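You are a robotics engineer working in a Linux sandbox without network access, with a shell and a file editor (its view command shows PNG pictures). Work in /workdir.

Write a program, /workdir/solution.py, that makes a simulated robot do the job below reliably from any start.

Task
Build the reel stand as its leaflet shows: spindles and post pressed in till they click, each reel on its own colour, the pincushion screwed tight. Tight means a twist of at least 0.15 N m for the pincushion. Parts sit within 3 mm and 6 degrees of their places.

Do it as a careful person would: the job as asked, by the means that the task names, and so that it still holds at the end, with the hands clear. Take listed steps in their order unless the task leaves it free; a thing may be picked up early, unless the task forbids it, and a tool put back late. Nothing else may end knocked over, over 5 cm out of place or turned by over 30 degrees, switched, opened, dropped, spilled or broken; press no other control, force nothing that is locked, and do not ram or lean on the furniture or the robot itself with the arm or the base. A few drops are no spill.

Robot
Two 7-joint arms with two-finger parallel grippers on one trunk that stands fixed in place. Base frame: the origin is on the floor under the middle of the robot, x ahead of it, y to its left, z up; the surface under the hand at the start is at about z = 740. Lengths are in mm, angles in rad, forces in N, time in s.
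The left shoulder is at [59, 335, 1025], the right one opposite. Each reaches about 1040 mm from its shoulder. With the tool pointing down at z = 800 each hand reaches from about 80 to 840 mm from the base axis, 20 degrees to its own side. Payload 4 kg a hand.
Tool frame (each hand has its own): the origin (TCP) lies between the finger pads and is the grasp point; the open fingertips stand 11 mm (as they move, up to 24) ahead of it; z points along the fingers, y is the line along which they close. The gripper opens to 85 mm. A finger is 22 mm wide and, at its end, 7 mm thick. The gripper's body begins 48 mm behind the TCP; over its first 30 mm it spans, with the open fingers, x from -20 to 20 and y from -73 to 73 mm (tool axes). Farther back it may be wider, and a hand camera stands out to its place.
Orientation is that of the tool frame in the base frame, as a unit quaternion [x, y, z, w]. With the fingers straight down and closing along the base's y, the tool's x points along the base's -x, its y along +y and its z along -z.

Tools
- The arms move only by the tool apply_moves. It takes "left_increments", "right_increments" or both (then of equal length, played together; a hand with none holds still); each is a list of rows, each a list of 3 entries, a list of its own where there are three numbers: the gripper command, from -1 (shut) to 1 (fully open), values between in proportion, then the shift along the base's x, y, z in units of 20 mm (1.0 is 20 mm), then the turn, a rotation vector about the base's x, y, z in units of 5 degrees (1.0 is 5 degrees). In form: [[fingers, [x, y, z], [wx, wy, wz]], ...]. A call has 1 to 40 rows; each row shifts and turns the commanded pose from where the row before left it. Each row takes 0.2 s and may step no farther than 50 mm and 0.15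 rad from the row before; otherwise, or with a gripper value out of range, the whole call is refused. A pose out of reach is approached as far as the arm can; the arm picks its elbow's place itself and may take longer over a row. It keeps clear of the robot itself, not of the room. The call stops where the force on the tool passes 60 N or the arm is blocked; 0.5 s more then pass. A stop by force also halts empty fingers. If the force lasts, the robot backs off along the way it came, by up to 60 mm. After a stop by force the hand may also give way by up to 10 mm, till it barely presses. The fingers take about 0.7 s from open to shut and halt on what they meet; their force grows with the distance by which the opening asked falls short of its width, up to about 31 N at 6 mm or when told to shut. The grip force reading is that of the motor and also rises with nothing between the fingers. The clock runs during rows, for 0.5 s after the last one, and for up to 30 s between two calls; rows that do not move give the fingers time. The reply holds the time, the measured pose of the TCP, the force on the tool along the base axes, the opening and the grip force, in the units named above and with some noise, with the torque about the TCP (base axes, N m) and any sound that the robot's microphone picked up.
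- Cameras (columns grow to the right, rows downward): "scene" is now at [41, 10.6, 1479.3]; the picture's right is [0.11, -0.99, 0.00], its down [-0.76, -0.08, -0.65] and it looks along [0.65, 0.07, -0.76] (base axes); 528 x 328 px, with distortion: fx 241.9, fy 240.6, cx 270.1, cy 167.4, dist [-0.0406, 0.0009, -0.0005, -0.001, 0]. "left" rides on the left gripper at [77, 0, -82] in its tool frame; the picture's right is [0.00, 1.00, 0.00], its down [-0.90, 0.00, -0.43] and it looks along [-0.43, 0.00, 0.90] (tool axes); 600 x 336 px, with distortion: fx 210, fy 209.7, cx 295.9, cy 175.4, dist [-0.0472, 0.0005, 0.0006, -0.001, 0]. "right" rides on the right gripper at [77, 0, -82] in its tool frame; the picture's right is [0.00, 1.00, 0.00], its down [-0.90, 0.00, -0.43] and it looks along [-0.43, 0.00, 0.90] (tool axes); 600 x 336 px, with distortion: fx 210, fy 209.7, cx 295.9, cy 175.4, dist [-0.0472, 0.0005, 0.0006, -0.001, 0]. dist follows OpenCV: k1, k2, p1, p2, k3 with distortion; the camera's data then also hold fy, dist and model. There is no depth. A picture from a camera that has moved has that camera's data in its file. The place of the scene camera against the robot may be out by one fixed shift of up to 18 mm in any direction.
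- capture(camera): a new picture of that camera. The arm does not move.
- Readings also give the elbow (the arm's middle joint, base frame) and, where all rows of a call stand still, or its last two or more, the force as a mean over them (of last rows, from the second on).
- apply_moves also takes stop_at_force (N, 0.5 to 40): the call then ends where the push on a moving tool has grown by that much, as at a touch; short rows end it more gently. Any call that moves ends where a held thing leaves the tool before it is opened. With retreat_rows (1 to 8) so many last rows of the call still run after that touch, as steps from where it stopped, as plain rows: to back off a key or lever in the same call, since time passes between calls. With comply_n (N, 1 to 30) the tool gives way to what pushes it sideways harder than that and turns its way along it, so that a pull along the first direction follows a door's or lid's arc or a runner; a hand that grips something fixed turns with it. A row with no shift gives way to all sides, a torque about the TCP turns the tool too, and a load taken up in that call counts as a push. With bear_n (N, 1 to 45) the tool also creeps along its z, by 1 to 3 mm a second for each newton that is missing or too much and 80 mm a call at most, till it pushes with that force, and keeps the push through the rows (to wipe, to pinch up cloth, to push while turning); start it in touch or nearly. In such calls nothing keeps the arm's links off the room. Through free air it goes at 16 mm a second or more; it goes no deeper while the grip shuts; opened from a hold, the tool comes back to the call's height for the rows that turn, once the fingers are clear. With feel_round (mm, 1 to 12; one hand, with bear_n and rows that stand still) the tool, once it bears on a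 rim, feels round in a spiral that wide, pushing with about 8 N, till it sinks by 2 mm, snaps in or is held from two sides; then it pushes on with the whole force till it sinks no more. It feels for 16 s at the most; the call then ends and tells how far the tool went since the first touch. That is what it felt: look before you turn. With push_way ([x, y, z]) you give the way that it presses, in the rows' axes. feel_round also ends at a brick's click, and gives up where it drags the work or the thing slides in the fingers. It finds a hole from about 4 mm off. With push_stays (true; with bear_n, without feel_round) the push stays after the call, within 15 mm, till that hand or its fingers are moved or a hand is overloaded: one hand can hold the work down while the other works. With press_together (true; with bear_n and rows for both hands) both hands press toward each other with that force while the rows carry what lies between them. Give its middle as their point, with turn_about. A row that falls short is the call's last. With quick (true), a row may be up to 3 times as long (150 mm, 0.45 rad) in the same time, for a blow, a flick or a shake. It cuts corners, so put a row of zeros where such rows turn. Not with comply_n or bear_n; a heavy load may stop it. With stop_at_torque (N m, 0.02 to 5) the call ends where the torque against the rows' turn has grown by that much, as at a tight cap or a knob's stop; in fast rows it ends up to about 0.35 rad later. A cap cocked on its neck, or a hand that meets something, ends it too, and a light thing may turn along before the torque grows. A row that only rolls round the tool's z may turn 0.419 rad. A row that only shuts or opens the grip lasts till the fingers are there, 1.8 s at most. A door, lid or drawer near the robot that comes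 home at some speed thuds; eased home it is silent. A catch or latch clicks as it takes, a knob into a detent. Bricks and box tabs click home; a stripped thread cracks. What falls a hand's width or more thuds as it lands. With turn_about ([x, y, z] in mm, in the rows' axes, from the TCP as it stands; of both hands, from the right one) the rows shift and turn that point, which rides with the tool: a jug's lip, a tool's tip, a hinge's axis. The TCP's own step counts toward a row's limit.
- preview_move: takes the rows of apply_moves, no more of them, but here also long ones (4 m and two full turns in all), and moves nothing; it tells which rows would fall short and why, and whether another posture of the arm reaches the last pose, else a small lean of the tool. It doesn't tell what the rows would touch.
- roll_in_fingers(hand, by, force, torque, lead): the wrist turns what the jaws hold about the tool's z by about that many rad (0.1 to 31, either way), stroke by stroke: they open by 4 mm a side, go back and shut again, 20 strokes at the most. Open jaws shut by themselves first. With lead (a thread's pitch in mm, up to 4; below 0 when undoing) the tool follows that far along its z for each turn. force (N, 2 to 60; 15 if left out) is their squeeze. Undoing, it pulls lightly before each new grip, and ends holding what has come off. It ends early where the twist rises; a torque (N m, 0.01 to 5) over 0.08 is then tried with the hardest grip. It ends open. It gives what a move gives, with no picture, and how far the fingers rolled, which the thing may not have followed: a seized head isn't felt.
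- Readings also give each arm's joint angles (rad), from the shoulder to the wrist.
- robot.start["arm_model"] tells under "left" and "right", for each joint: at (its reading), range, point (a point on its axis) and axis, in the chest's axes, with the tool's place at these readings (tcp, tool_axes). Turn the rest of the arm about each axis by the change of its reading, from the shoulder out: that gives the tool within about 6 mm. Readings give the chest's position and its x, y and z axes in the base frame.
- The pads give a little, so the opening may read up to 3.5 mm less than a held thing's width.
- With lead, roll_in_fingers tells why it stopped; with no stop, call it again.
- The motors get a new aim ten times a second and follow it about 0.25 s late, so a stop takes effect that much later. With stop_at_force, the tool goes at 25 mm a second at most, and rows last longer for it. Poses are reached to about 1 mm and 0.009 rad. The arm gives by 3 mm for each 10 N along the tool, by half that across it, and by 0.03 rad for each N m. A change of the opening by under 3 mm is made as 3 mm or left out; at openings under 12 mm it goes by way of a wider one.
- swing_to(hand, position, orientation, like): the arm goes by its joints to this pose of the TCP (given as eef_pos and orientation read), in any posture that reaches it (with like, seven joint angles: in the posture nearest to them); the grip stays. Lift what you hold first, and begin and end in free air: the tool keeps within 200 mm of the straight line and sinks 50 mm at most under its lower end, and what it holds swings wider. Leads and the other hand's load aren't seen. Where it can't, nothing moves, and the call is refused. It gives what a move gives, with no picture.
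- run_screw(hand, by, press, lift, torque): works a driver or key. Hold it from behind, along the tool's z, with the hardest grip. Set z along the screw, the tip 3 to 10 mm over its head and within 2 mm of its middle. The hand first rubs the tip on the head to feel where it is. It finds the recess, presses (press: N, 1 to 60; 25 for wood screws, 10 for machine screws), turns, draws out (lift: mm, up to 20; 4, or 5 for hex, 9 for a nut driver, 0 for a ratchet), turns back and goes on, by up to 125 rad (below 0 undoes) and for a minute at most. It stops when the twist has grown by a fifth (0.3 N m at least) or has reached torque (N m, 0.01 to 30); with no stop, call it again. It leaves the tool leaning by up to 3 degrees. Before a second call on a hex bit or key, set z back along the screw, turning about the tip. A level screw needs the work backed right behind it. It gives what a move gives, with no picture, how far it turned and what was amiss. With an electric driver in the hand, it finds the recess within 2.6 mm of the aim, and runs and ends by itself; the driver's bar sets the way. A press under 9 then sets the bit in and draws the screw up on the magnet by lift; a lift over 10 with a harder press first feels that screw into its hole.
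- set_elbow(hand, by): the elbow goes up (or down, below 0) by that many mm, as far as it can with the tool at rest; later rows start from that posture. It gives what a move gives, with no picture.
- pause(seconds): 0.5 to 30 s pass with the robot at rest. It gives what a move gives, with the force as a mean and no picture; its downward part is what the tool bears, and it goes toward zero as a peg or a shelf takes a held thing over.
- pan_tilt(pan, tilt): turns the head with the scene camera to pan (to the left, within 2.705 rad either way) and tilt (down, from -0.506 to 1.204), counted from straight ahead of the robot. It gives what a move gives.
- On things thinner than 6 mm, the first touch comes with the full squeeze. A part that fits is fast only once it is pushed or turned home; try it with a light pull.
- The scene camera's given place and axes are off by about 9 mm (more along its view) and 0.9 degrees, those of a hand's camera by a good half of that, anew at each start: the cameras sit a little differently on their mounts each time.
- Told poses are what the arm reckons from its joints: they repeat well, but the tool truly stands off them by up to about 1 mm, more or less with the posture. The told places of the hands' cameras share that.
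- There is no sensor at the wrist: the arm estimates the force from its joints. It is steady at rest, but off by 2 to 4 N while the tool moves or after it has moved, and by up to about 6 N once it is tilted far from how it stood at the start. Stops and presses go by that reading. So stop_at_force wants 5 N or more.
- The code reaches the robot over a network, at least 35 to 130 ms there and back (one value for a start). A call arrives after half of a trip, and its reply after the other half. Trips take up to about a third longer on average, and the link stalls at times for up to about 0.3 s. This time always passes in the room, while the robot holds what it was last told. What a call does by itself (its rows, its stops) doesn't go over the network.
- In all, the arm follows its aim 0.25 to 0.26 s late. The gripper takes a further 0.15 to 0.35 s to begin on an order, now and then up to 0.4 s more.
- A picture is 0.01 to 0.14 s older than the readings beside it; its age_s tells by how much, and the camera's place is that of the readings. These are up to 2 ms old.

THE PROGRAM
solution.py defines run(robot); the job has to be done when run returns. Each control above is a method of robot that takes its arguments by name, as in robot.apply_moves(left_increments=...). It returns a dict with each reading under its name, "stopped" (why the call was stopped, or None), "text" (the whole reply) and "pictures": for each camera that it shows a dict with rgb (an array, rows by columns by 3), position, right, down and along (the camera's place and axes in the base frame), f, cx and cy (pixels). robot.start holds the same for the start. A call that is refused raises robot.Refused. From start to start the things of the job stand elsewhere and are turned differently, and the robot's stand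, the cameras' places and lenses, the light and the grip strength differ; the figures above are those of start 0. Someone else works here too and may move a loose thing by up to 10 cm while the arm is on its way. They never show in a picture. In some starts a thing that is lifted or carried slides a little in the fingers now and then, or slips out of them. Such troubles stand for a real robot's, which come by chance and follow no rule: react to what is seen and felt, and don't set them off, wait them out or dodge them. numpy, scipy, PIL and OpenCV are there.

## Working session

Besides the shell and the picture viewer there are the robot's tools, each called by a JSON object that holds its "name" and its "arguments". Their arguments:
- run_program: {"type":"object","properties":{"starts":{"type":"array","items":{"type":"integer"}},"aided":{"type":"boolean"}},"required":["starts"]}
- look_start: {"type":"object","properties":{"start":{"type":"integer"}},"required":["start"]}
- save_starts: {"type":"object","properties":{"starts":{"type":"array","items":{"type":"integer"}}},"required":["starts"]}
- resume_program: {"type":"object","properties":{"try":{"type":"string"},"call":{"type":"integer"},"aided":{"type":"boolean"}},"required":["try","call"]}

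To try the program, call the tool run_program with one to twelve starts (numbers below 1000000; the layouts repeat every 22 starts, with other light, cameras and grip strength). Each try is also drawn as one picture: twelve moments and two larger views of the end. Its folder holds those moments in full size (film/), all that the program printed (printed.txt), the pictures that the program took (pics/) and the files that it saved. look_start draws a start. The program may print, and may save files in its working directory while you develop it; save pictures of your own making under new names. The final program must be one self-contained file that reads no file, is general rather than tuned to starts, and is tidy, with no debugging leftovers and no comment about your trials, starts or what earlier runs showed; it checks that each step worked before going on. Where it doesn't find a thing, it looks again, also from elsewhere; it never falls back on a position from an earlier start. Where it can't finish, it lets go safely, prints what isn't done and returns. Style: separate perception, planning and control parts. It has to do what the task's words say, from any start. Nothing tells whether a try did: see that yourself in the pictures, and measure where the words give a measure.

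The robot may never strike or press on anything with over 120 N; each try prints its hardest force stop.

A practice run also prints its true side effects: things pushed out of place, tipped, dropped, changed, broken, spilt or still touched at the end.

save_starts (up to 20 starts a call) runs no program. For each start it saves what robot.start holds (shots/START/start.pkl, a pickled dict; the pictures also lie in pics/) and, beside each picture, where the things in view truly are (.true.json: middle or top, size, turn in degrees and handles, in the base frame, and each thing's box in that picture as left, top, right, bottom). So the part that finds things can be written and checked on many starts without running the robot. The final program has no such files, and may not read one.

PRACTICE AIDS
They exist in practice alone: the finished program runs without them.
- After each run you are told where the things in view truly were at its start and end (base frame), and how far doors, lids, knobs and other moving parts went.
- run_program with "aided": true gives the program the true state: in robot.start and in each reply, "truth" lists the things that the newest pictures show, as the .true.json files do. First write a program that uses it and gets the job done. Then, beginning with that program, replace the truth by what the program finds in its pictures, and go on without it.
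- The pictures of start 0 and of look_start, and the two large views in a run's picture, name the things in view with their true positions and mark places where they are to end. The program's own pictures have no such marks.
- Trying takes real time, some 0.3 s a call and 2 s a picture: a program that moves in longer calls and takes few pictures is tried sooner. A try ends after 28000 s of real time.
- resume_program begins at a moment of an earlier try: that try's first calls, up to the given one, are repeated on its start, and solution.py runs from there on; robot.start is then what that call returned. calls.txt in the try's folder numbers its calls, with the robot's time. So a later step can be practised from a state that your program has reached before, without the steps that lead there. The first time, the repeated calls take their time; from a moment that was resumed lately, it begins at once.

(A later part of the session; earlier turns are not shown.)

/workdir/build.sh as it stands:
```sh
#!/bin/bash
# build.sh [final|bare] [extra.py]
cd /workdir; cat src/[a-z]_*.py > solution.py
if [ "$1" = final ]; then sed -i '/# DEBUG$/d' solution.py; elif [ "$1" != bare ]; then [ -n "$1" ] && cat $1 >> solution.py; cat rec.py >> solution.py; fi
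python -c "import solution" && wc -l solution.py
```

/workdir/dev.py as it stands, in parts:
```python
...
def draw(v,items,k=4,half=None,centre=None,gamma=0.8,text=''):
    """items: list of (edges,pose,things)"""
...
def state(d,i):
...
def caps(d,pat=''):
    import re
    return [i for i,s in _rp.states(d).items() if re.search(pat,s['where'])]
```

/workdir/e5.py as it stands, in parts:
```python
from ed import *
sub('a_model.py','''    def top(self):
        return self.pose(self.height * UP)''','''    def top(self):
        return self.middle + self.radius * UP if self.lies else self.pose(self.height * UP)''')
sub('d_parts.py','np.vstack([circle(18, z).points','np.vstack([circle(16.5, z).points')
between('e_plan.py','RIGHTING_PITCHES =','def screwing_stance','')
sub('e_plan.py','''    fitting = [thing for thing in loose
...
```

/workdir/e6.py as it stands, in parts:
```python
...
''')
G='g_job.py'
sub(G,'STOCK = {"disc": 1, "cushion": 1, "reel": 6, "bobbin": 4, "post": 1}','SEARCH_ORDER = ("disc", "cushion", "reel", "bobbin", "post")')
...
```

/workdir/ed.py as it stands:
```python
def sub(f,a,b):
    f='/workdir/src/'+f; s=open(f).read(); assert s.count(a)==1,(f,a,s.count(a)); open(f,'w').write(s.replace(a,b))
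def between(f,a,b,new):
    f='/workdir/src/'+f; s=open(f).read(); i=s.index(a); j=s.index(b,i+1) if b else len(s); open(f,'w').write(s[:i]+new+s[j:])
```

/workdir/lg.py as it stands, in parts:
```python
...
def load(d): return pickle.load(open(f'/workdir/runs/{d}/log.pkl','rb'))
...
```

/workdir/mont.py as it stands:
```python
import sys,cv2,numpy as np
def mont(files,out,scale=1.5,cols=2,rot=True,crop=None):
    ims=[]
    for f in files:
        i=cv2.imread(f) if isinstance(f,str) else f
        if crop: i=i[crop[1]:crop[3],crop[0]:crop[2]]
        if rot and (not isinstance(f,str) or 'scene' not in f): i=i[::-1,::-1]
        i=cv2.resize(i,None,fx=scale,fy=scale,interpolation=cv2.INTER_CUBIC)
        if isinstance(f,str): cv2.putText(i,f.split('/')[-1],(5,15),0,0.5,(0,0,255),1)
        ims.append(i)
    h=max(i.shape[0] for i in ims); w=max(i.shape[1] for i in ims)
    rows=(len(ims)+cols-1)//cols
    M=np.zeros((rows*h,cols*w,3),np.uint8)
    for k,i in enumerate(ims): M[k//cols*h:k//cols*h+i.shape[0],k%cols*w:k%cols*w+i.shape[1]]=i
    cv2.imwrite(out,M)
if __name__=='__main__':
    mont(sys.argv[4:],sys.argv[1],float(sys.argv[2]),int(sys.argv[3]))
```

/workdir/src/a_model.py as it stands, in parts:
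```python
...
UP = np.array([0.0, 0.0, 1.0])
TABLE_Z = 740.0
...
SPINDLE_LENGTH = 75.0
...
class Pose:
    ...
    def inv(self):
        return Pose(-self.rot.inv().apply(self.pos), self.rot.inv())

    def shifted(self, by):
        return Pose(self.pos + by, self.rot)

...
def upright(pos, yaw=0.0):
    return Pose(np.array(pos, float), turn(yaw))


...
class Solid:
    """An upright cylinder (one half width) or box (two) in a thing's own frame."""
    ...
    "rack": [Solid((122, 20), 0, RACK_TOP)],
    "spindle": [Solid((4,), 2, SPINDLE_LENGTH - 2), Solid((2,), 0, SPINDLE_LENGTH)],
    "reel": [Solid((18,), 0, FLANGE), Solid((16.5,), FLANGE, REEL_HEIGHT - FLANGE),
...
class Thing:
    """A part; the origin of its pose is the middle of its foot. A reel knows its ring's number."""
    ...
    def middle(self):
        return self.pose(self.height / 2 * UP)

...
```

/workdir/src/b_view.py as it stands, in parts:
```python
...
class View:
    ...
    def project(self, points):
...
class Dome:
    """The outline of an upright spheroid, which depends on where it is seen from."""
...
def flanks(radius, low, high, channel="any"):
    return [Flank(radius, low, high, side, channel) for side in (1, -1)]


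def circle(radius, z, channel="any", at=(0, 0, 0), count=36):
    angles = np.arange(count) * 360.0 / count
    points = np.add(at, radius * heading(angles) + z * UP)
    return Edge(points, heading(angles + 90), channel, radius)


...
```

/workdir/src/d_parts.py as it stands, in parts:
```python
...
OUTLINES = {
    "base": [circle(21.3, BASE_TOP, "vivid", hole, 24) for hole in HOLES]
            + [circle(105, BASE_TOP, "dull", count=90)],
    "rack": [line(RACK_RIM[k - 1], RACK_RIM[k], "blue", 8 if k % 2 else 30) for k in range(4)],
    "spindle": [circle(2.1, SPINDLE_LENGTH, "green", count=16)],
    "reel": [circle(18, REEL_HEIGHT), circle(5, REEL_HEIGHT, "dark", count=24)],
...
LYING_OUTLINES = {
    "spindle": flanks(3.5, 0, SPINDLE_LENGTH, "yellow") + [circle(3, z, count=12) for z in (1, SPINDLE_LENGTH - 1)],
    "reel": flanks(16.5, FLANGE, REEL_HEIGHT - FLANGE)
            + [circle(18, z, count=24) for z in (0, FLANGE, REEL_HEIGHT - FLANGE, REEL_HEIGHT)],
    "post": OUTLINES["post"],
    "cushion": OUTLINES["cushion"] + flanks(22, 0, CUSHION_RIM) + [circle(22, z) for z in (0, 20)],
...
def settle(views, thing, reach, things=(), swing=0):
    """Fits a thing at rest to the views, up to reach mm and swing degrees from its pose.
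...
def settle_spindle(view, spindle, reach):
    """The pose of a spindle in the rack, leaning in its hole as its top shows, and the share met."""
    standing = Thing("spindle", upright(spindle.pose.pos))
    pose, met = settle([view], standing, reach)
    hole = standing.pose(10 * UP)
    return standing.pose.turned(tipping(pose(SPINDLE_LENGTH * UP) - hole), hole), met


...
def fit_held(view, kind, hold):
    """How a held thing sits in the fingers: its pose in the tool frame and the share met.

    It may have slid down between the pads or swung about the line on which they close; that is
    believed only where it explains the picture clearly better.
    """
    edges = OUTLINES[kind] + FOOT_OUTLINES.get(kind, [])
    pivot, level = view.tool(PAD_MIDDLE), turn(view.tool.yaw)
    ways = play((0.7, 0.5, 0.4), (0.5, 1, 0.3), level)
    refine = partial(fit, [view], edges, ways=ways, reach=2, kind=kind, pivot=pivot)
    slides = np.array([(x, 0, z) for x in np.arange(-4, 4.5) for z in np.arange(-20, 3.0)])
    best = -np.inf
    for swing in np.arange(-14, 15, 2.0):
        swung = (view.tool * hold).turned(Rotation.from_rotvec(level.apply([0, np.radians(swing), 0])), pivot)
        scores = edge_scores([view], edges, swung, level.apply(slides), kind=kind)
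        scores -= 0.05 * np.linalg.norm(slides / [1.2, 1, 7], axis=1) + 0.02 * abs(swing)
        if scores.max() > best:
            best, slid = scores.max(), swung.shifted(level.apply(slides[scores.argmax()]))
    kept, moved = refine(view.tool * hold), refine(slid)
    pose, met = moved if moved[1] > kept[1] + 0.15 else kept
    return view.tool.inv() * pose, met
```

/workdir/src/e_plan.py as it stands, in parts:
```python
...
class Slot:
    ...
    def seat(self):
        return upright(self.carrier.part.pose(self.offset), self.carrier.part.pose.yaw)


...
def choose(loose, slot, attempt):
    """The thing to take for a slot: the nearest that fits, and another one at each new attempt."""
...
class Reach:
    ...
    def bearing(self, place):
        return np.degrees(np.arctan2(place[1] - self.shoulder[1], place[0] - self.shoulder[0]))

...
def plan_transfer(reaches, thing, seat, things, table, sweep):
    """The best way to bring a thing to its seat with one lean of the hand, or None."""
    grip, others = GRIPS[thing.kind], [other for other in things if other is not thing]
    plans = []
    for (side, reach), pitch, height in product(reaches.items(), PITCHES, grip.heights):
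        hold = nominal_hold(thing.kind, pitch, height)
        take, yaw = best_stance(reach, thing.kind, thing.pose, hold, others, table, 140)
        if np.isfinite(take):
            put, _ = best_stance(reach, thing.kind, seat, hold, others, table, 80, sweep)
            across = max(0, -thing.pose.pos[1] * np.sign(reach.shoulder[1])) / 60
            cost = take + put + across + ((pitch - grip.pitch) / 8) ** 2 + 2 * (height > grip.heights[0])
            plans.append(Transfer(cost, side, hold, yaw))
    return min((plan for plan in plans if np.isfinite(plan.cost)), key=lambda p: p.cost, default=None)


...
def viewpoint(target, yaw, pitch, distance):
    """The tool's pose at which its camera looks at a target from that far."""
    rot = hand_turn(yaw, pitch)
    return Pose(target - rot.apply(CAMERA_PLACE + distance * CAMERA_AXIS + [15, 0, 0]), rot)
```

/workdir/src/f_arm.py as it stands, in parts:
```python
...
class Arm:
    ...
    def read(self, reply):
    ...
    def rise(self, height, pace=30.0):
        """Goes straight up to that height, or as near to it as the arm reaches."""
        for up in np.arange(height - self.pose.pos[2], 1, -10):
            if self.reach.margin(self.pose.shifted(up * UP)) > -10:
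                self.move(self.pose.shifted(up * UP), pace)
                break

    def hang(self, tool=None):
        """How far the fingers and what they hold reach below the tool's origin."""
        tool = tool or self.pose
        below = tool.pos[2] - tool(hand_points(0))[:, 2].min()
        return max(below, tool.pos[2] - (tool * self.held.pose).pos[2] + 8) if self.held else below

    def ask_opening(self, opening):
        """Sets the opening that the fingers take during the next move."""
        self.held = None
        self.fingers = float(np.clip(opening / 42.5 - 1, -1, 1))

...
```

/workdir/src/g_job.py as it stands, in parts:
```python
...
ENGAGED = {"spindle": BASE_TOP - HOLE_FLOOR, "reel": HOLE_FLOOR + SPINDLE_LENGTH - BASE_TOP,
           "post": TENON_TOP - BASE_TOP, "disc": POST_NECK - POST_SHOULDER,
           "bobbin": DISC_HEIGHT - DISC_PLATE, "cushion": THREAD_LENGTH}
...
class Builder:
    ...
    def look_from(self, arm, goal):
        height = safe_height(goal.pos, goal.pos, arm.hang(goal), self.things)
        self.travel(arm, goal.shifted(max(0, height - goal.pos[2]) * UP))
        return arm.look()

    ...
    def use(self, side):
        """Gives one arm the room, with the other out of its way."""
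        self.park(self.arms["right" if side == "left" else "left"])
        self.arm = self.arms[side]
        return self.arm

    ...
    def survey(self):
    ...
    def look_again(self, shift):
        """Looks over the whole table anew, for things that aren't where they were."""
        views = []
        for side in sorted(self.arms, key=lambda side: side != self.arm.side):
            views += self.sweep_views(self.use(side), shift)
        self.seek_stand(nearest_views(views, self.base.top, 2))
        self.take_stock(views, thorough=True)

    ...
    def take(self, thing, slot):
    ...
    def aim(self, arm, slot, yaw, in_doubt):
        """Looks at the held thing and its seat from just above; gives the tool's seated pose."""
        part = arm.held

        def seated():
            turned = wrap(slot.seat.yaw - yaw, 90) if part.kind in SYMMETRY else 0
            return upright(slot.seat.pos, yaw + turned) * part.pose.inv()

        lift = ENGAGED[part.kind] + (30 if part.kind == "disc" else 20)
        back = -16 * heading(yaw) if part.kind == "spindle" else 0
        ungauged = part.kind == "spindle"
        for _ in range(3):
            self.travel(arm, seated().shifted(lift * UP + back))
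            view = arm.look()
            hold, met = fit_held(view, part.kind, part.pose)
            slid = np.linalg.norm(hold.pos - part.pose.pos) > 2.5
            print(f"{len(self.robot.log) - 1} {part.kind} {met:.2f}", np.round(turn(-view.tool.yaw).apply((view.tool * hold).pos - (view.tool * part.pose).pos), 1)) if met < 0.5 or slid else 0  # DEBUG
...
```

View /workdir/v/a.png

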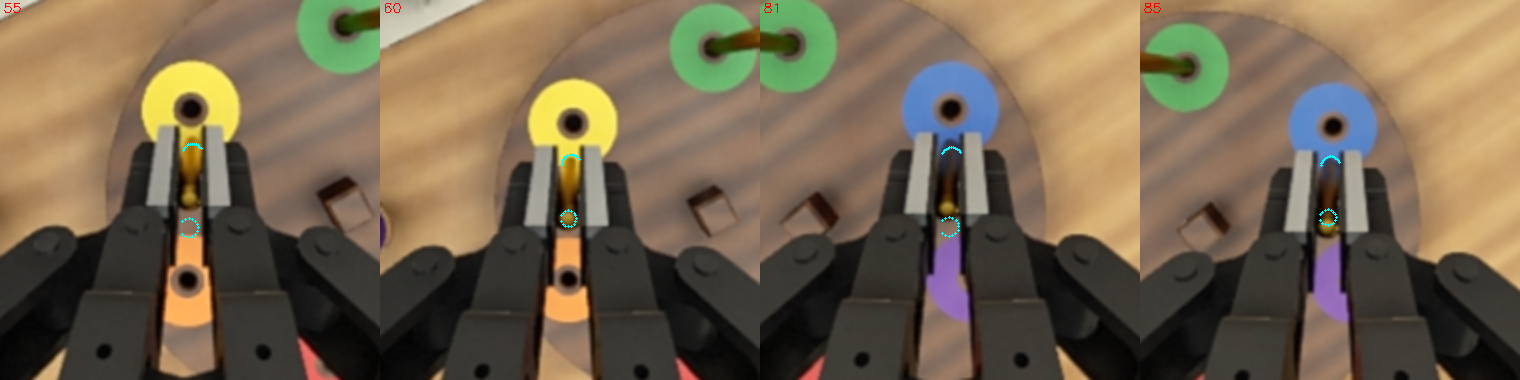

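```bash
cd /workdir && python - <<'E'
from ed import *
sub('g_job.py','lift = ENGAGED[part.kind] + (30 if part.kind == "disc" else 20)','lift = ENGAGED[part.kind] + 30')
sub('d_parts.py','np.arange(-20, 3.0)','np.arange(-26, 3.0)')
sub('e_plan.py','others, table, 80, sweep)','others, table, 90, sweep)')
E
./build.sh x3.py
```

```text
1954 solution.py
```

{"name": "run_program", "arguments": {"starts": [17,18]}}

```text
start 17: the program ran to its end; ended at 748 s after 347 calls; force stops 0; side effects: rs spindle is still touched; picture: runs/027_start17/film.png
truly, at the start (base frame, mm): reel stand base middle [689.0, -23.0, 758.0], turned 172.0 degrees; red cotton reel middle [608.0, 175.0, 763.0], turned -52.0 degrees; orange cotton reel middle [778.0, 236.0, 763.0], turned 77.0 degrees; yellow cotton reel middle [530.0, 191.0, 763.0], turned 97.0 degrees; green cotton reel middle [743.0, 420.0, 763.0], turned -174.0 degrees; blue cotton reel middle [643.0, 289.0, 763.0], turned -9.0 degrees; purple cotton reel middle [708.0, 159.0, 763.0], turned -152.0 degrees; bobbin disc middle [567.0, -249.0, 752.0], turned 127.0 degrees; bobbin middle [803.0, -299.0, 746.0], turned 120.0 degrees; bobbin middle [724.0, -360.0, 746.0], turned 89.0 degrees; bobbin middle [688.0, -268.0, 746.0], turned 82.0 degrees; bobbin middle [748.0, -291.0, 746.0], turned -161.0 degrees; spindle middle [602.0, 362.0, 783.0], turned -89.0 degrees; spindle middle [642.0, 362.0, 783.0], turned -89.0 degrees; spindle middle [682.0, 363.0, 783.0], turned -89.0 degrees; spindle middle [722.0, 363.0, 783.0], turned -89.0 degrees
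truly, at the end (base frame, mm): reel stand base middle [690.0, -23.0, 758.0], turned 172.0 degrees; red cotton reel middle [608.0, 175.0, 763.0], turned -52.0 degrees; orange cotton reel middle [778.0, 238.0, 763.0], turned 77.0 degrees; yellow cotton reel middle [530.0, 191.0, 763.0], turned 97.0 degrees; green cotton reel middle [743.0, 420.0, 763.0], turned -174.0 degrees; blue cotton reel middle [643.0, 289.0, 763.0], turned -9.0 degrees; purple cotton reel middle [708.0, 159.0, 763.0], turned -152.0 degrees; bobbin disc middle [567.0, -249.0, 752.0], turned 127.0 degrees; bobbin middle [803.0, -299.0, 746.0], turned 120.0 degrees; bobbin middle [724.0, -360.0, 746.0], turned 89.0 degrees; bobbin middle [688.0, -268.0, 746.0], turned 82.0 degrees; bobbin middle [748.0, -291.0, 746.0], turned -161.0 degrees; spindle middle [601.0, 362.0, 783.0], turned 165.0 degrees; spindle middle [738.0, 38.0, 786.0], turned -116.0 degrees; spindle middle [553.0, 440.0, 956.0], turned -156.0 degrees; spindle middle [767.0, -34.0, 786.0], turned -120.0 degrees
Looking again: STAGED DROP spindle
  at 36
53 right spindle [833. 109. 744.] 90 left 0.5 lean -24 8 to [601. 363. 746.] 0
Looking again: the spindle has moved
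  at 63
82 right spindle [832. 107. 744.] 90 left 2.5 lean -52 8 to [602. 363. 746.] 0
Looking again: the fingers met something beside the spindle
  at 92
112 right spindle [832. 107. 744.] 90 left 3.3 lean -24 8 to [602. 363. 746.] 0
131 set down spindle (0, 0) -0.8
Looking again: the spindle isn't where it was
  at 162
Looking again: the spindle has moved
  at 208
Looking again: STAGED DROP spindle
  at 239
258 right spindle [735. -86. 765.] 90 right 9.7 lean -20 8 to [ 601. -374.  744.] 90
Looking again: the fingers met something beside the spindle
  at 264
282 right spindle [738. -84. 766.] 90 right 9.7 lean -20 8 to [ 677. -358.  744.] 90
298 set down spindle (0, 0) -0.7
300 right spindle [ 658. -326.  744.] 90 left 0.0 lean -52 8 to [681. 363. 746.] 0
Looking again: the spindle isn't where it was
  at 307
325 right spindle [ 654. -317.  744.] 90 left 0.0 lean -52 8 to [682. 363. 746.] 0
Looking again: the left arm can't swing there: it found no way there; nothing moved
  at 342
Stopped: the left arm can't swing there: it found no way there; nothing moved. Not done: 4 x spindle, 6 x reel, 1 x post, 1 x disc, 4 x bobbin, 1 x cushion
While withdrawing: the left arm can't swing there: it found no way there; nothing moved

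start 18: the program ran to its end; ended at 455 s after 198 calls; force stops 0; side effects: none; picture: runs/027_start18/film.png
truly, at the start (base frame, mm): reel stand base middle [627.0, -54.0, 758.0], turned 91.0 degrees; red cotton reel middle [697.0, 138.0, 763.0], turned 133.0 degrees; orange cotton reel middle [553.0, 135.0, 763.0], turned 83.0 degrees; yellow cotton reel middle [554.0, 280.0, 763.0], turned 92.0 degrees; green cotton reel middle [788.0, 138.0, 763.0], turned -36.0 degrees; blue cotton reel middle [754.0, 220.0, 763.0], turned 0.0 degrees; purple cotton reel middle [729.0, 297.0, 763.0], turned -72.0 degrees; bobbin disc middle [655.0, -246.0, 752.0], turned -111.0 degrees; bobbin middle [704.0, -376.0, 746.0], turned -56.0 degrees; bobbin middle [559.0, -400.0, 746.0], turned -59.0 degrees; bobbin middle [606.0, -360.0, 746.0], turned -108.0 degrees; spindle middle [556.0, 373.0, 783.0], turned -86.0 degrees; spindle middle [596.0, 376.0, 783.0], turned -86.0 degrees; spindle middle [636.0, 379.0, 783.0], turned -86.0 degrees; spindle middle [676.0, 381.0, 783.0], turned -86.0 degrees; spindle middle [716.0, 384.0, 783.0], turned -86.0 degrees
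truly, at the end (base frame, mm): reel stand base middle [627.0, -54.0, 758.0], turned 91.0 degrees; red cotton reel middle [697.0, 138.0, 763.0], turned 133.0 degrees; orange cotton reel middle [553.0, 135.0, 763.0], turned 83.0 degrees; yellow cotton reel middle [554.0, 280.0, 763.0], turned 92.0 degrees; green cotton reel middle [788.0, 138.0, 763.0], turned -36.0 degrees; blue cotton reel middle [754.0, 220.0, 763.0], turned 0.0 degrees; purple cotton reel middle [729.0, 297.0, 763.0], turned -72.0 degrees; bobbin disc middle [655.0, -246.0, 752.0], turned -111.0 degrees; bobbin middle [704.0, -376.0, 746.0], turned -56.0 degrees; bobbin middle [773.0, -373.0, 746.0], turned 103.0 degrees; bobbin middle [559.0, -400.0, 746.0], turned -59.0 degrees; bobbin middle [606.0, -360.0, 746.0], turned -108.0 degrees; spindle middle [606.0, 216.0, 744.0], turned -160.0 degrees; spindle middle [596.0, 376.0, 783.0], turned -86.0 degrees; spindle middle [636.0, 379.0, 783.0], turned -86.0 degrees; spindle middle [676.0, 381.0, 783.0], turned -86.0 degrees
Looking again: STAGED DROP spindle
  at 36
53 right spindle [601. 220. 744.] 90 left 0.1 lean -15 8 to [555. 375. 746.] 0
Looking again: the spindle isn't where it was
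  at 61
81 right spindle [605. 215. 744.] 90 left 0.1 lean -24 8 to [555. 373. 746.] 0
Looking again: the spindle has moved
  at 92
114 right spindle [605. 215. 744.] 90 left 0.1 lean -24 8 to [556. 374. 746.] 0
Looking again: the spindle isn't where it was
  at 123
141 right spindle [607. 219. 744.] 90 left 0.1 lean -15 8 to [555. 374. 746.] 0
Looking again: the spindle has moved
  at 150
169 right spindle [606. 216. 744.] 90 left 1.1 lean -15 8 to [555. 373. 746.] 0
Looking again: the spindle has moved
  at 178
Stopped: the spindle couldn't be fitted. Not done: 6 x spindle, 6 x reel, 1 x post, 1 x disc, 4 x bobbin, 1 x cushion
```

```bash
cd /workdir && (python replay.py 027_start17 & python replay.py 027_start18; wait) && cat > t24.py <<'E'
from dev import *
ims=[]
for d in sys.argv[1:]:
  for i in caps(d,'stand_up.*confirm'):
    s=state(d,i); t=min([t for t in s.loose if t.lies],key=lambda t:np.linalg.norm(t.middle-s.v.tool.pos))
    p,m=settle([s.v],t,9 if s.v.tool.pos[2]>t.middle[2]+40 else 4,s.things); n=Thing(t.kind,p)
    ims.append(draw(s.v,[(LYING_OUTLINES[t.kind],p,[n])],k=1,half=110,text=f'{d[-2:]} {i} m{m:.2f} {t.pose.inv()(n.middle)[1]:.1f} {t.pose.inv()(n.middle)[2]-t.height/2:.1f} {np.degrees((p.rot*t.pose.rot.inv()).magnitude()):.0f}'))
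mont(ims,'v/a.png',1,7,rot=False)
E
python t24.py 027_start17 027_start18; python lg.py 027_start17 326 348 | cut -c1-170 | sed 's/_short>//; s/>_dropping//' | tail -12
```

```text
replayed only 197 199
027_start18 57
replayed only 343 348
027_start17 85
336 t734 l 1  p637.6,-288.6,764.6 y-60 F-1.2,1.8,2.5 w7.6   stand_up>seize>grip>set_opening
337 t735 l 3  p636.5,-288.5,789.7 y-60 F-0.9,2.5,0.5 w7.6   stand_up>rise>move
338 t736 l 5  p636.3,-288.5,914.2 y-60 F-3.2,2.7,0.2 w7.6   stand_up>set_down>travel>travel>rise>move
339 t739 l 12  p603.3,121.8,1094.1 y-61 F-3.0,0.4,-0.4 w7.6   stand_up>set_down>travel>travel>move
340 t740 l 1  p603.0,122.8,1094.8 y-60 F-2.6,0.3,0.1 w7.6   stand_up>set_down>travel>travel>move
341 swing_to REFUSED it found no way there; nothing moved stand_up>set_down>travel>swing
342 t741 l 1  p601.8,122.4,1093.5 y-60 F-2.5,1.9,-1.3 w7.6   let_go>set_down>travel>travel>move
343 swing_to REFUSED it found no way there; nothing moved let_go>set_down>travel>swing
344 t742 l 1  p603.1,122.3,1093.3 y-60 F-2.4,1.5,0.6 w7.6   withdraw>let_go>set_down>travel>travel>move
345 swing_to REFUSED it found no way there; nothing moved withdraw>let_go>set_down>travel>swing
346 t746 l swing_to  p562.3,335.0,985.8 y-0 F-1.5,0.8,0.2 w7.6   withdraw>park>travel>swing
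347 t748 l 3  p540.6,439.9,990.5 y0 F-3.0,1.7,-1.5 w7.6   withdraw>park>travel>moveEXC the spindle couldn't be fitted
EXC the left arm can't swing there: it found no way there; nothing moved
```

View /workdir/v/a.png

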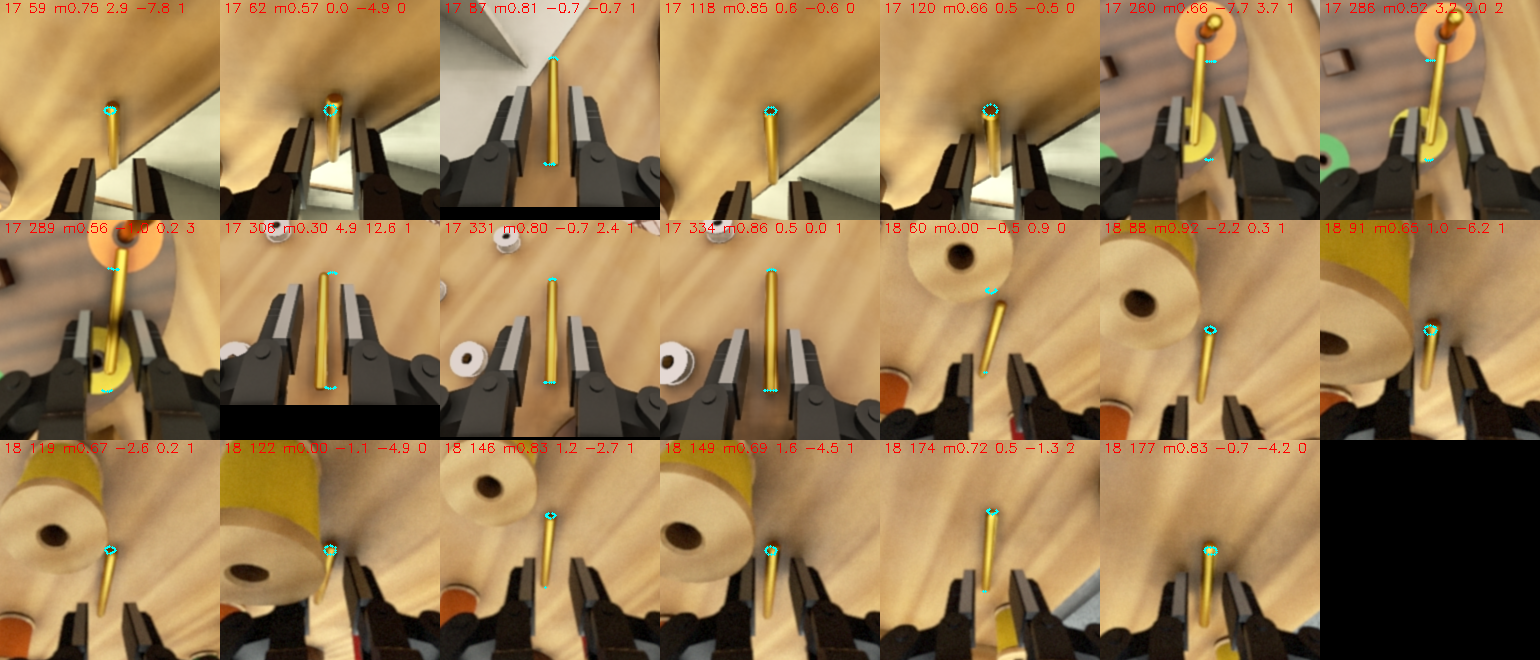

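```bash
cd /workdir && python - <<'E'
from ed import *
sub('d_parts.py','''flanks(3.5, 0, SPINDLE_LENGTH, "yellow") + [circle(3, z, count=12) for z in (1, SPINDLE_LENGTH - 1)],''','''flanks(4, 0, SPINDLE_LENGTH) + [circle(4, z, count=12) for z in (2, SPINDLE_LENGTH - 2)],''')
E
cat > t25.py <<'E'
from dev import *
import lg
d='027_start17'; L=lg.load(d)
for i,e in enumerate(L):
    if e[0]=='swing_to' and i>20 and 'refused' not in e[2]:
        s=e[1]['hand']; R=Rotation.from_quat(e[1]['orientation']); print(i,s[0],R.apply(UP).round(1),R.apply([1,0,0]).round(1),np.round(e[2][s+'_joint angles'],1))
print(np.round(L[340][2]['left_joint angles'],1), np.array(L[0][2]['arm_model']['left']['range']).round(1).tolist())
ims=[]
for i in [i for i in caps(d,'take>seize>confirm') if 130<i<210]:
    s=state(d,i); t=min([t for t in s.loose],key=lambda t:np.linalg.norm(t.middle[:2]-s.v.tool.pos[:2]))
    p,m=settle_spindle(s.v,t,9)
    ims.append(draw(s.v,[(OUTLINES[t.kind],t.pose,[])],k=1,half=110,text=f'{i} m{m:.2f} {t.middle.round()}'))
mont(ims,'v/b.png',1,7,rot=False)
E
python t25.py; python t24.py 027_start17 027_start18; python -c "
import cv2,numpy as np; cv2.imwrite('v/a.png',np.vstack([cv2.imread('v/a.png'),cv2.imread('v/b.png')]))"
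```

```text
56 l [ 0.2 -0.3 -0.9] [-0.5  0.8 -0.4] [ 0.7  0.5  1.   1.7 -0.9  1.2 -1.5]
65 l [ 0.4  0.  -0.9] [0.9 0.  0.4] [-0.   0.3 -0.   1.7 -0.   0.7  0. ]
84 l [ 0.4 -0.7 -0.6] [ 0.3 -0.5  0.8] [-0.7  0.5 -1.   1.7 -0.4  0.6  1.2]
94 l [ 0.4  0.  -0.9] [0.9 0.  0.4] [-0.   0.3 -0.   1.7  0.   0.7  0. ]
115 l [ 0.2 -0.3 -0.9] [-0.5  0.8 -0.4] [ 0.7  0.5  1.   1.7 -0.8  1.2 -1.5]
126 l [ 0.8 -0.4 -0.4] [ 0.4 -0.2  0.9] [-0.7  0.5 -1.   1.7 -0.3  0.1  0.7]
135 l [ 0.4  0.  -0.9] [0.9 0.  0.4] [ 0.   0.3  0.   1.7  0.   0.7 -0. ]
303 l [ 0.4 -0.7 -0.6] [ 0.3 -0.5  0.8] [-0.7  0.5 -1.   1.7 -0.4  0.6  1.2]
309 l [ 0.4  0.  -0.9] [0.9 0.  0.4] [-0.   0.3 -0.   1.7  0.   0.7  0. ]
328 l [ 0.4 -0.7 -0.6] [ 0.3 -0.5  0.8] [-0.7  0.5 -1.   1.7 -0.4  0.6  1.2]
346 l [ 0.3  0.  -1. ] [1.  0.  0.3] [-0.   0.3 -0.   1.7  0.   0.9  0. ]
[-0.7  0.5 -1.   1.7 -0.4  0.6  1.2] [[-3.1, 3.1], [-2.2, 2.2], [-3.1, 3.1], [0.0, 2.5], [-3.1, 3.1], [-2.0, 2.0], [-3.1, 3.1]]
```

View /workdir/v/a.png

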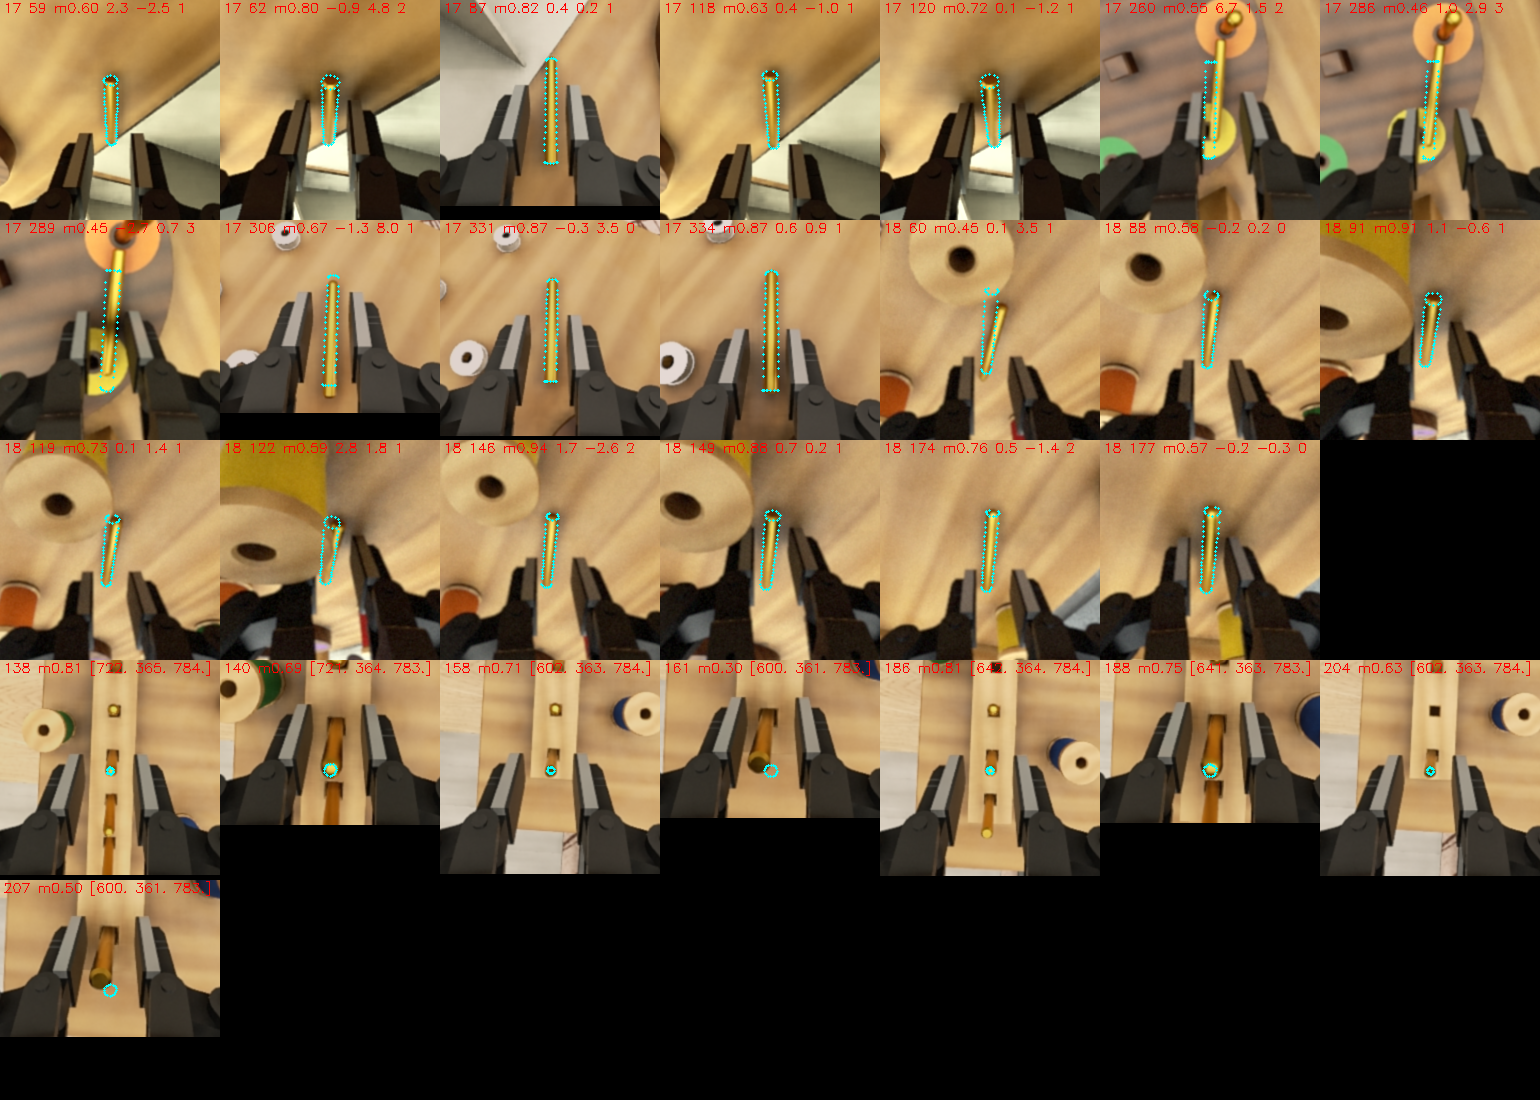

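```bash
cd /workdir && python - <<'E'
from dev import *
ims=[]
d='027_start17'
for i in (140,188,161,207):
    s=state(d,i); t=min([t for t in s.loose],key=lambda t:np.linalg.norm(t.middle[:2]-s.v.tool.pos[:2]))
    ims.append(draw(s.v,[],k=6,half=22,centre=s.v.project(t.top),text=str(i),gamma=0.6))
for d,i in (('027_start17',334),('027_start17',87),('027_start17',289),('027_start18',177)):
    s=state(d,i); t=min([t for t in s.loose if t.lies],key=lambda t:np.linalg.norm(t.middle-s.v.tool.pos))
    p,m=settle([s.v],t,14,s.things,10)
    for z in(0,75): ims.append(draw(s.v,[],k=6,half=22,centre=s.v.project(p(z*UP)),text=f'{i} {z}',gamma=0.6))
mont(ims,'v/a.png',1,6,rot=False)
E
python - <<'E'
import json,glob
for f in glob.glob('/workdir/shots/0/pics/*true.json')[:1]+glob.glob('/workdir/shots/0/*true.json')[:1]:
    j=json.load(open(f)); j=j if isinstance(j,list) else j.get('things',j)
    print([t for t in j if 'spindle' in str(t)][:1])
E
```

```text
[{'name': 'spindle', 'centre': [578.0, 307.0, 783.0], 'size': [8.0, 8.0, 75.0], 'yaw': -83.0, 'tilt': 0, 'foot_top_z': [746.0, 821.0], 'box': [202, 168, 207, 180]}]
```

View /workdir/v/a.png

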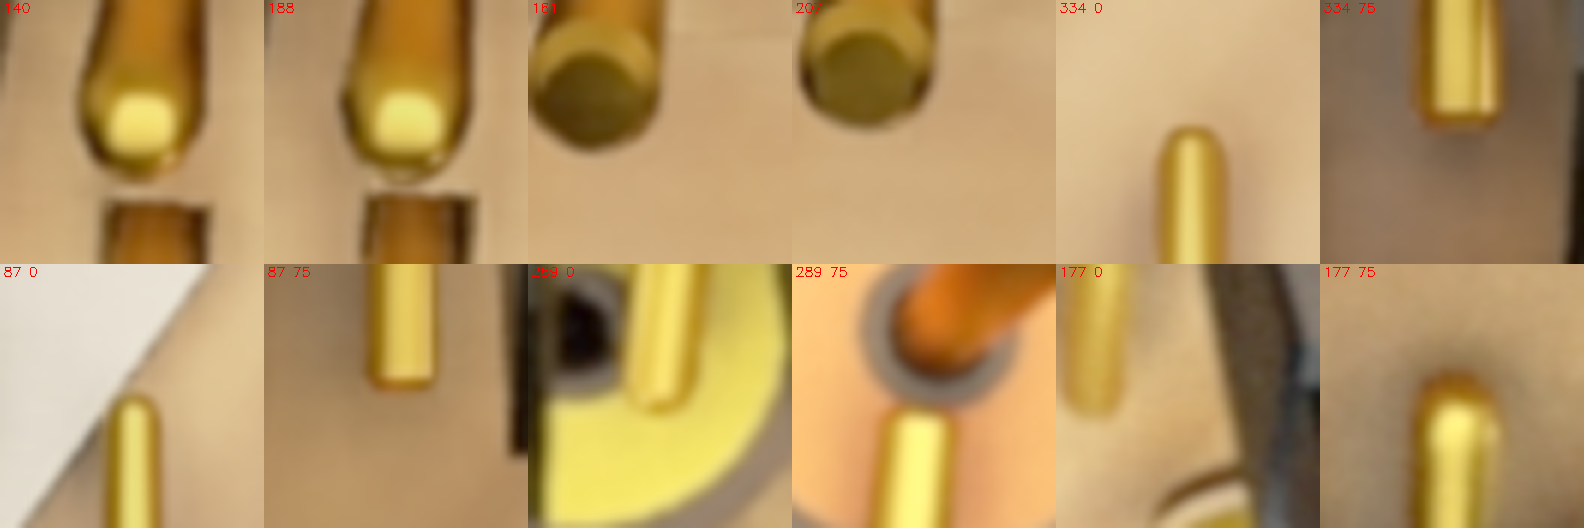

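```bash
cd /workdir && python - <<'E'
from ed import *
sub('a_model.py','[Solid((4,), 2, SPINDLE_LENGTH - 2), Solid((2,), 0, SPINDLE_LENGTH)]','[Solid((4,), 1, SPINDLE_LENGTH - 4), Solid((0.5,), 0, SPINDLE_LENGTH)]')
sub('d_parts.py','''flanks(4, 0, SPINDLE_LENGTH) + [circle(4, z, count=12) for z in (2, SPINDLE_LENGTH - 2)],''','''flanks(4, 0, SPINDLE_LENGTH) + [circle(3.8, 0.5, count=24), Dome(4, 4, SPINDLE_LENGTH - 4, "any")],''')
E
cat > x4.py <<'E'

def _go(b):
    robot=b.robot; b.survey(); rng=np.random.default_rng(int(b.base.pose.pos[0]*10))
    for k in range(5):
        slot=b.slots[k]; thing=choose(b.loose,slot,0); arm=b.take(thing,slot)
        goal=upright(slot.seat.pos,arm.reach.bearing(slot.seat.pos))*arm.held.pose.inv()
        arm.rise(TABLE_Z+99+arm.hang()); goal=goal.shifted((arm.pose.pos[2]-goal.pos[2])*UP)
        d=goal.pos-arm.pose.pos; N=int(np.ceil(np.linalg.norm(d)/40)); j=rng.integers(0,max(N-2,1))
        robot.apply_moves(left_increments=[[-1 if i<j else 14/42.5-1,(d/N/20).tolist(),[0,0,0]] for i in range(min(N,j+4))])
        arm.read(robot.pause(seconds=2)); arm.aim=arm.pose; arm.ask_opening(60)
    b.look_again(0)
    for t in b.loose:
        if t.lies:
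            for yaw,pitch in((0,25),(-30,25),(30,25)):
                try: b.look_from(b.use('left'),viewpoint(t.middle,b.arms['left'].reach.bearing(t.middle)+yaw,pitch,150))
                except Trouble as e: print(e)
    print([t.middle.round().tolist() for t in b.loose if t.lies])
Builder.build=_go
E
./build.sh x4.py
```

```text
1949 solution.py
```

{"name": "run_program", "arguments": {"starts": [19,20,21]}}

```text
start 19: the program ran to its end; ended at 249 s after 147 calls; force stops 1, the hardest at 63 N; side effects: none; picture: runs/028_start19/film.png
truly, at the start (base frame, mm): reel stand base middle [729.0, -118.0, 758.0], turned -93.0 degrees; red cotton reel middle [578.0, 318.0, 763.0], turned -129.0 degrees; orange cotton reel middle [602.0, 74.0, 763.0], turned -4.0 degrees; yellow cotton reel middle [697.0, 28.0, 763.0], turned -174.0 degrees; green cotton reel middle [699.0, 136.0, 763.0], turned -86.0 degrees; blue cotton reel middle [784.0, 311.0, 763.0], turned -58.0 degrees; purple cotton reel middle [571.0, -65.0, 763.0], turned -81.0 degrees; bobbin disc middle [568.0, -377.0, 752.0], turned 111.0 degrees; bobbin middle [746.0, -259.0, 746.0], turned -179.0 degrees; bobbin middle [554.0, -281.0, 746.0], turned 10.0 degrees; bobbin middle [668.0, -272.0, 746.0], turned -12.0 degrees; bobbin middle [791.0, -354.0, 746.0], turned -112.0 degrees; spindle middle [573.0, 243.0, 783.0], turned -88.0 degrees; spindle middle [613.0, 244.0, 783.0], turned -88.0 degrees; spindle middle [653.0, 246.0, 783.0], turned -88.0 degrees; spindle middle [693.0, 247.0, 783.0], turned -88.0 degrees
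truly, at the end (base frame, mm): reel stand base middle [729.0, -118.0, 758.0], turned -93.0 degrees; red cotton reel middle [578.0, 318.0, 763.0], turned -129.0 degrees; orange cotton reel middle [602.0, 74.0, 763.0], turned -4.0 degrees; yellow cotton reel middle [696.0, 23.0, 763.0], turned -178.0 degrees; green cotton reel middle [702.0, 133.0, 763.0], turned -83.0 degrees; blue cotton reel middle [784.0, 311.0, 763.0], turned -58.0 degrees; purple cotton reel middle [571.0, -66.0, 763.0], turned -81.0 degrees; bobbin disc middle [568.0, -377.0, 752.0], turned 111.0 degrees; bobbin middle [746.0, -259.0, 746.0], turned -179.0 degrees; bobbin middle [554.0, -281.0, 746.0], turned 10.0 degrees; bobbin middle [668.0, -272.0, 746.0], turned -12.0 degrees; bobbin middle [791.0, -354.0, 746.0], turned -112.0 degrees; spindle middle [797.0, 49.0, 744.0], turned -111.0 degrees; spindle middle [729.0, -76.0, 766.0], turned 19.0 degrees; spindle middle [707.0, 80.0, 744.0], turned -157.0 degrees; spindle middle [770.0, -10.0, 744.0], turned 48.0 degrees
the left arm was stopped: stopped in row 1 (left hand): the arm was blocked (hand on the other arm); the commanded pose is now the measured one
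the left arm fell short by 3 mm
the left arm was stopped: stopped in row 4 (left hand): the force on the tool passed its limit at 63 N (the readings are from after the stop) (hand on the other arm); the commanded pose is now the measured one
[[549.0, -536.0, 754.0], [729.0, -75.0, 765.0], [600.0, -52.0, 744.0], [795.0, 49.0, 744.0], [707.0, 85.0, 744.0], [764.0, -1.0, 744.0]]

start 20: the program ran to its end; ended at 227 s after 140 calls; force stops 0; side effects: none; picture: runs/028_start20/film.png
truly, at the start (base frame, mm): reel stand base middle [719.0, 61.0, 758.0], turned -85.0 degrees; red cotton reel middle [747.0, 271.0, 763.0], turned -88.0 degrees; orange cotton reel middle [562.0, 204.0, 763.0], turned -110.0 degrees; yellow cotton reel middle [803.0, 461.0, 763.0], turned -174.0 degrees; green cotton reel middle [568.0, 61.0, 763.0], turned -7.0 degrees; blue cotton reel middle [650.0, 312.0, 763.0], turned -146.0 degrees; purple cotton reel middle [580.0, 280.0, 763.0], turned -113.0 degrees; bobbin disc middle [721.0, -270.0, 752.0], turned 87.0 degrees; bobbin middle [626.0, -336.0, 746.0], turned -156.0 degrees; bobbin middle [738.0, -353.0, 746.0], turned -165.0 degrees; bobbin middle [617.0, -151.0, 746.0], turned 5.0 degrees; bobbin middle [566.0, -140.0, 746.0], turned -92.0 degrees; spindle middle [595.0, 400.0, 783.0], turned -90.0 degrees; spindle middle [635.0, 400.0, 783.0], turned -90.0 degrees; spindle middle [675.0, 400.0, 783.0], turned -90.0 degrees; spindle middle [715.0, 400.0, 783.0], turned -90.0 degrees
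truly, at the end (base frame, mm): reel stand base middle [719.0, 61.0, 758.0], turned -85.0 degrees; red cotton reel middle [747.0, 271.0, 763.0], turned -88.0 degrees; orange cotton reel middle [562.0, 204.0, 763.0], turned -110.0 degrees; yellow cotton reel middle [803.0, 461.0, 763.0], turned -174.0 degrees; green cotton reel middle [568.0, 61.0, 763.0], turned -7.0 degrees; blue cotton reel middle [650.0, 307.0, 763.0], turned -147.0 degrees; purple cotton reel middle [580.0, 280.0, 763.0], turned -113.0 degrees; bobbin disc middle [721.0, -270.0, 752.0], turned 87.0 degrees; bobbin middle [626.0, -336.0, 746.0], turned -156.0 degrees; bobbin middle [738.0, -353.0, 746.0], turned -165.0 degrees; bobbin middle [617.0, -151.0, 746.0], turned 5.0 degrees; bobbin middle [566.0, -140.0, 746.0], turned -92.0 degrees; spindle middle [740.0, 117.0, 766.0], turned 15.0 degrees; spindle middle [689.0, 335.0, 744.0], turned -149.0 degrees; spindle middle [793.0, 168.0, 744.0], turned 56.0 degrees; spindle middle [727.0, 217.0, 744.0], turned 176.0 degrees
[[738.0, 119.0, 767.0], [725.0, 220.0, 744.0], [674.0, 49.0, 767.0], [686.0, 336.0, 744.0], [792.0, 170.0, 744.0]]

start 21: the program ran to its end; ended at 228 s after 130 calls; force stops 0; side effects: none; picture: runs/028_start21/film.png
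truly, at the start (base frame, mm): reel stand base middle [704.0, -13.0, 758.0], turned -89.0 degrees; red cotton reel middle [806.0, 360.0, 763.0], turned -126.0 degrees; orange cotton reel middle [548.0, -62.0, 763.0], turned 128.0 degrees; yellow cotton reel middle [766.0, 224.0, 763.0], turned -138.0 degrees; green cotton reel middle [715.0, 138.0, 763.0], turned -18.0 degrees; blue cotton reel middle [622.0, 190.0, 763.0], turned 85.0 degrees; purple cotton reel middle [782.0, 148.0, 763.0], turned -74.0 degrees; bobbin disc middle [653.0, -260.0, 752.0], turned -95.0 degrees; bobbin middle [611.0, -354.0, 746.0], turned 134.0 degrees; bobbin middle [547.0, -122.0, 746.0], turned -103.0 degrees; bobbin middle [594.0, -451.0, 746.0], turned -31.0 degrees; bobbin middle [695.0, -466.0, 746.0], turned -6.0 degrees; spindle middle [595.0, 300.0, 783.0], turned -90.0 degrees; spindle middle [635.0, 300.0, 783.0], turned -90.0 degrees; spindle middle [675.0, 300.0, 783.0], turned -90.0 degrees; spindle middle [715.0, 300.0, 783.0], turned -90.0 degrees
truly, at the end (base frame, mm): reel stand base middle [704.0, -13.0, 758.0], turned -89.0 degrees; red cotton reel middle [806.0, 360.0, 763.0], turned -126.0 degrees; orange cotton reel middle [548.0, -62.0, 763.0], turned 128.0 degrees; yellow cotton reel middle [766.0, 224.0, 763.0], turned -138.0 degrees; green cotton reel middle [720.0, 127.0, 763.0], turned -27.0 degrees; blue cotton reel middle [622.0, 190.0, 763.0], turned 85.0 degrees; purple cotton reel middle [782.0, 148.0, 763.0], turned -74.0 degrees; bobbin disc middle [653.0, -260.0, 752.0], turned -95.0 degrees; bobbin middle [611.0, -354.0, 746.0], turned 134.0 degrees; bobbin middle [547.0, -122.0, 746.0], turned -103.0 degrees; bobbin middle [594.0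, -451.0, 746.0], turned -31.0 degrees; bobbin middle [695.0, -466.0, 746.0], turned -6.0 degrees; spindle middle [776.0, -47.0, 766.0], turned 31.0 degrees; spindle middle [731.0, 160.0, 744.0], turned -132.0 degrees; spindle middle [694.0, 156.0, 744.0], turned -173.0 degrees; spindle middle [678.0, 167.0, 749.0], turned -50.0 degrees
[[656.0, 99.0, 744.0], [776.0, -47.0, 767.0], [694.0, 152.0, 744.0], [731.0, 161.0, 744.0]]
```

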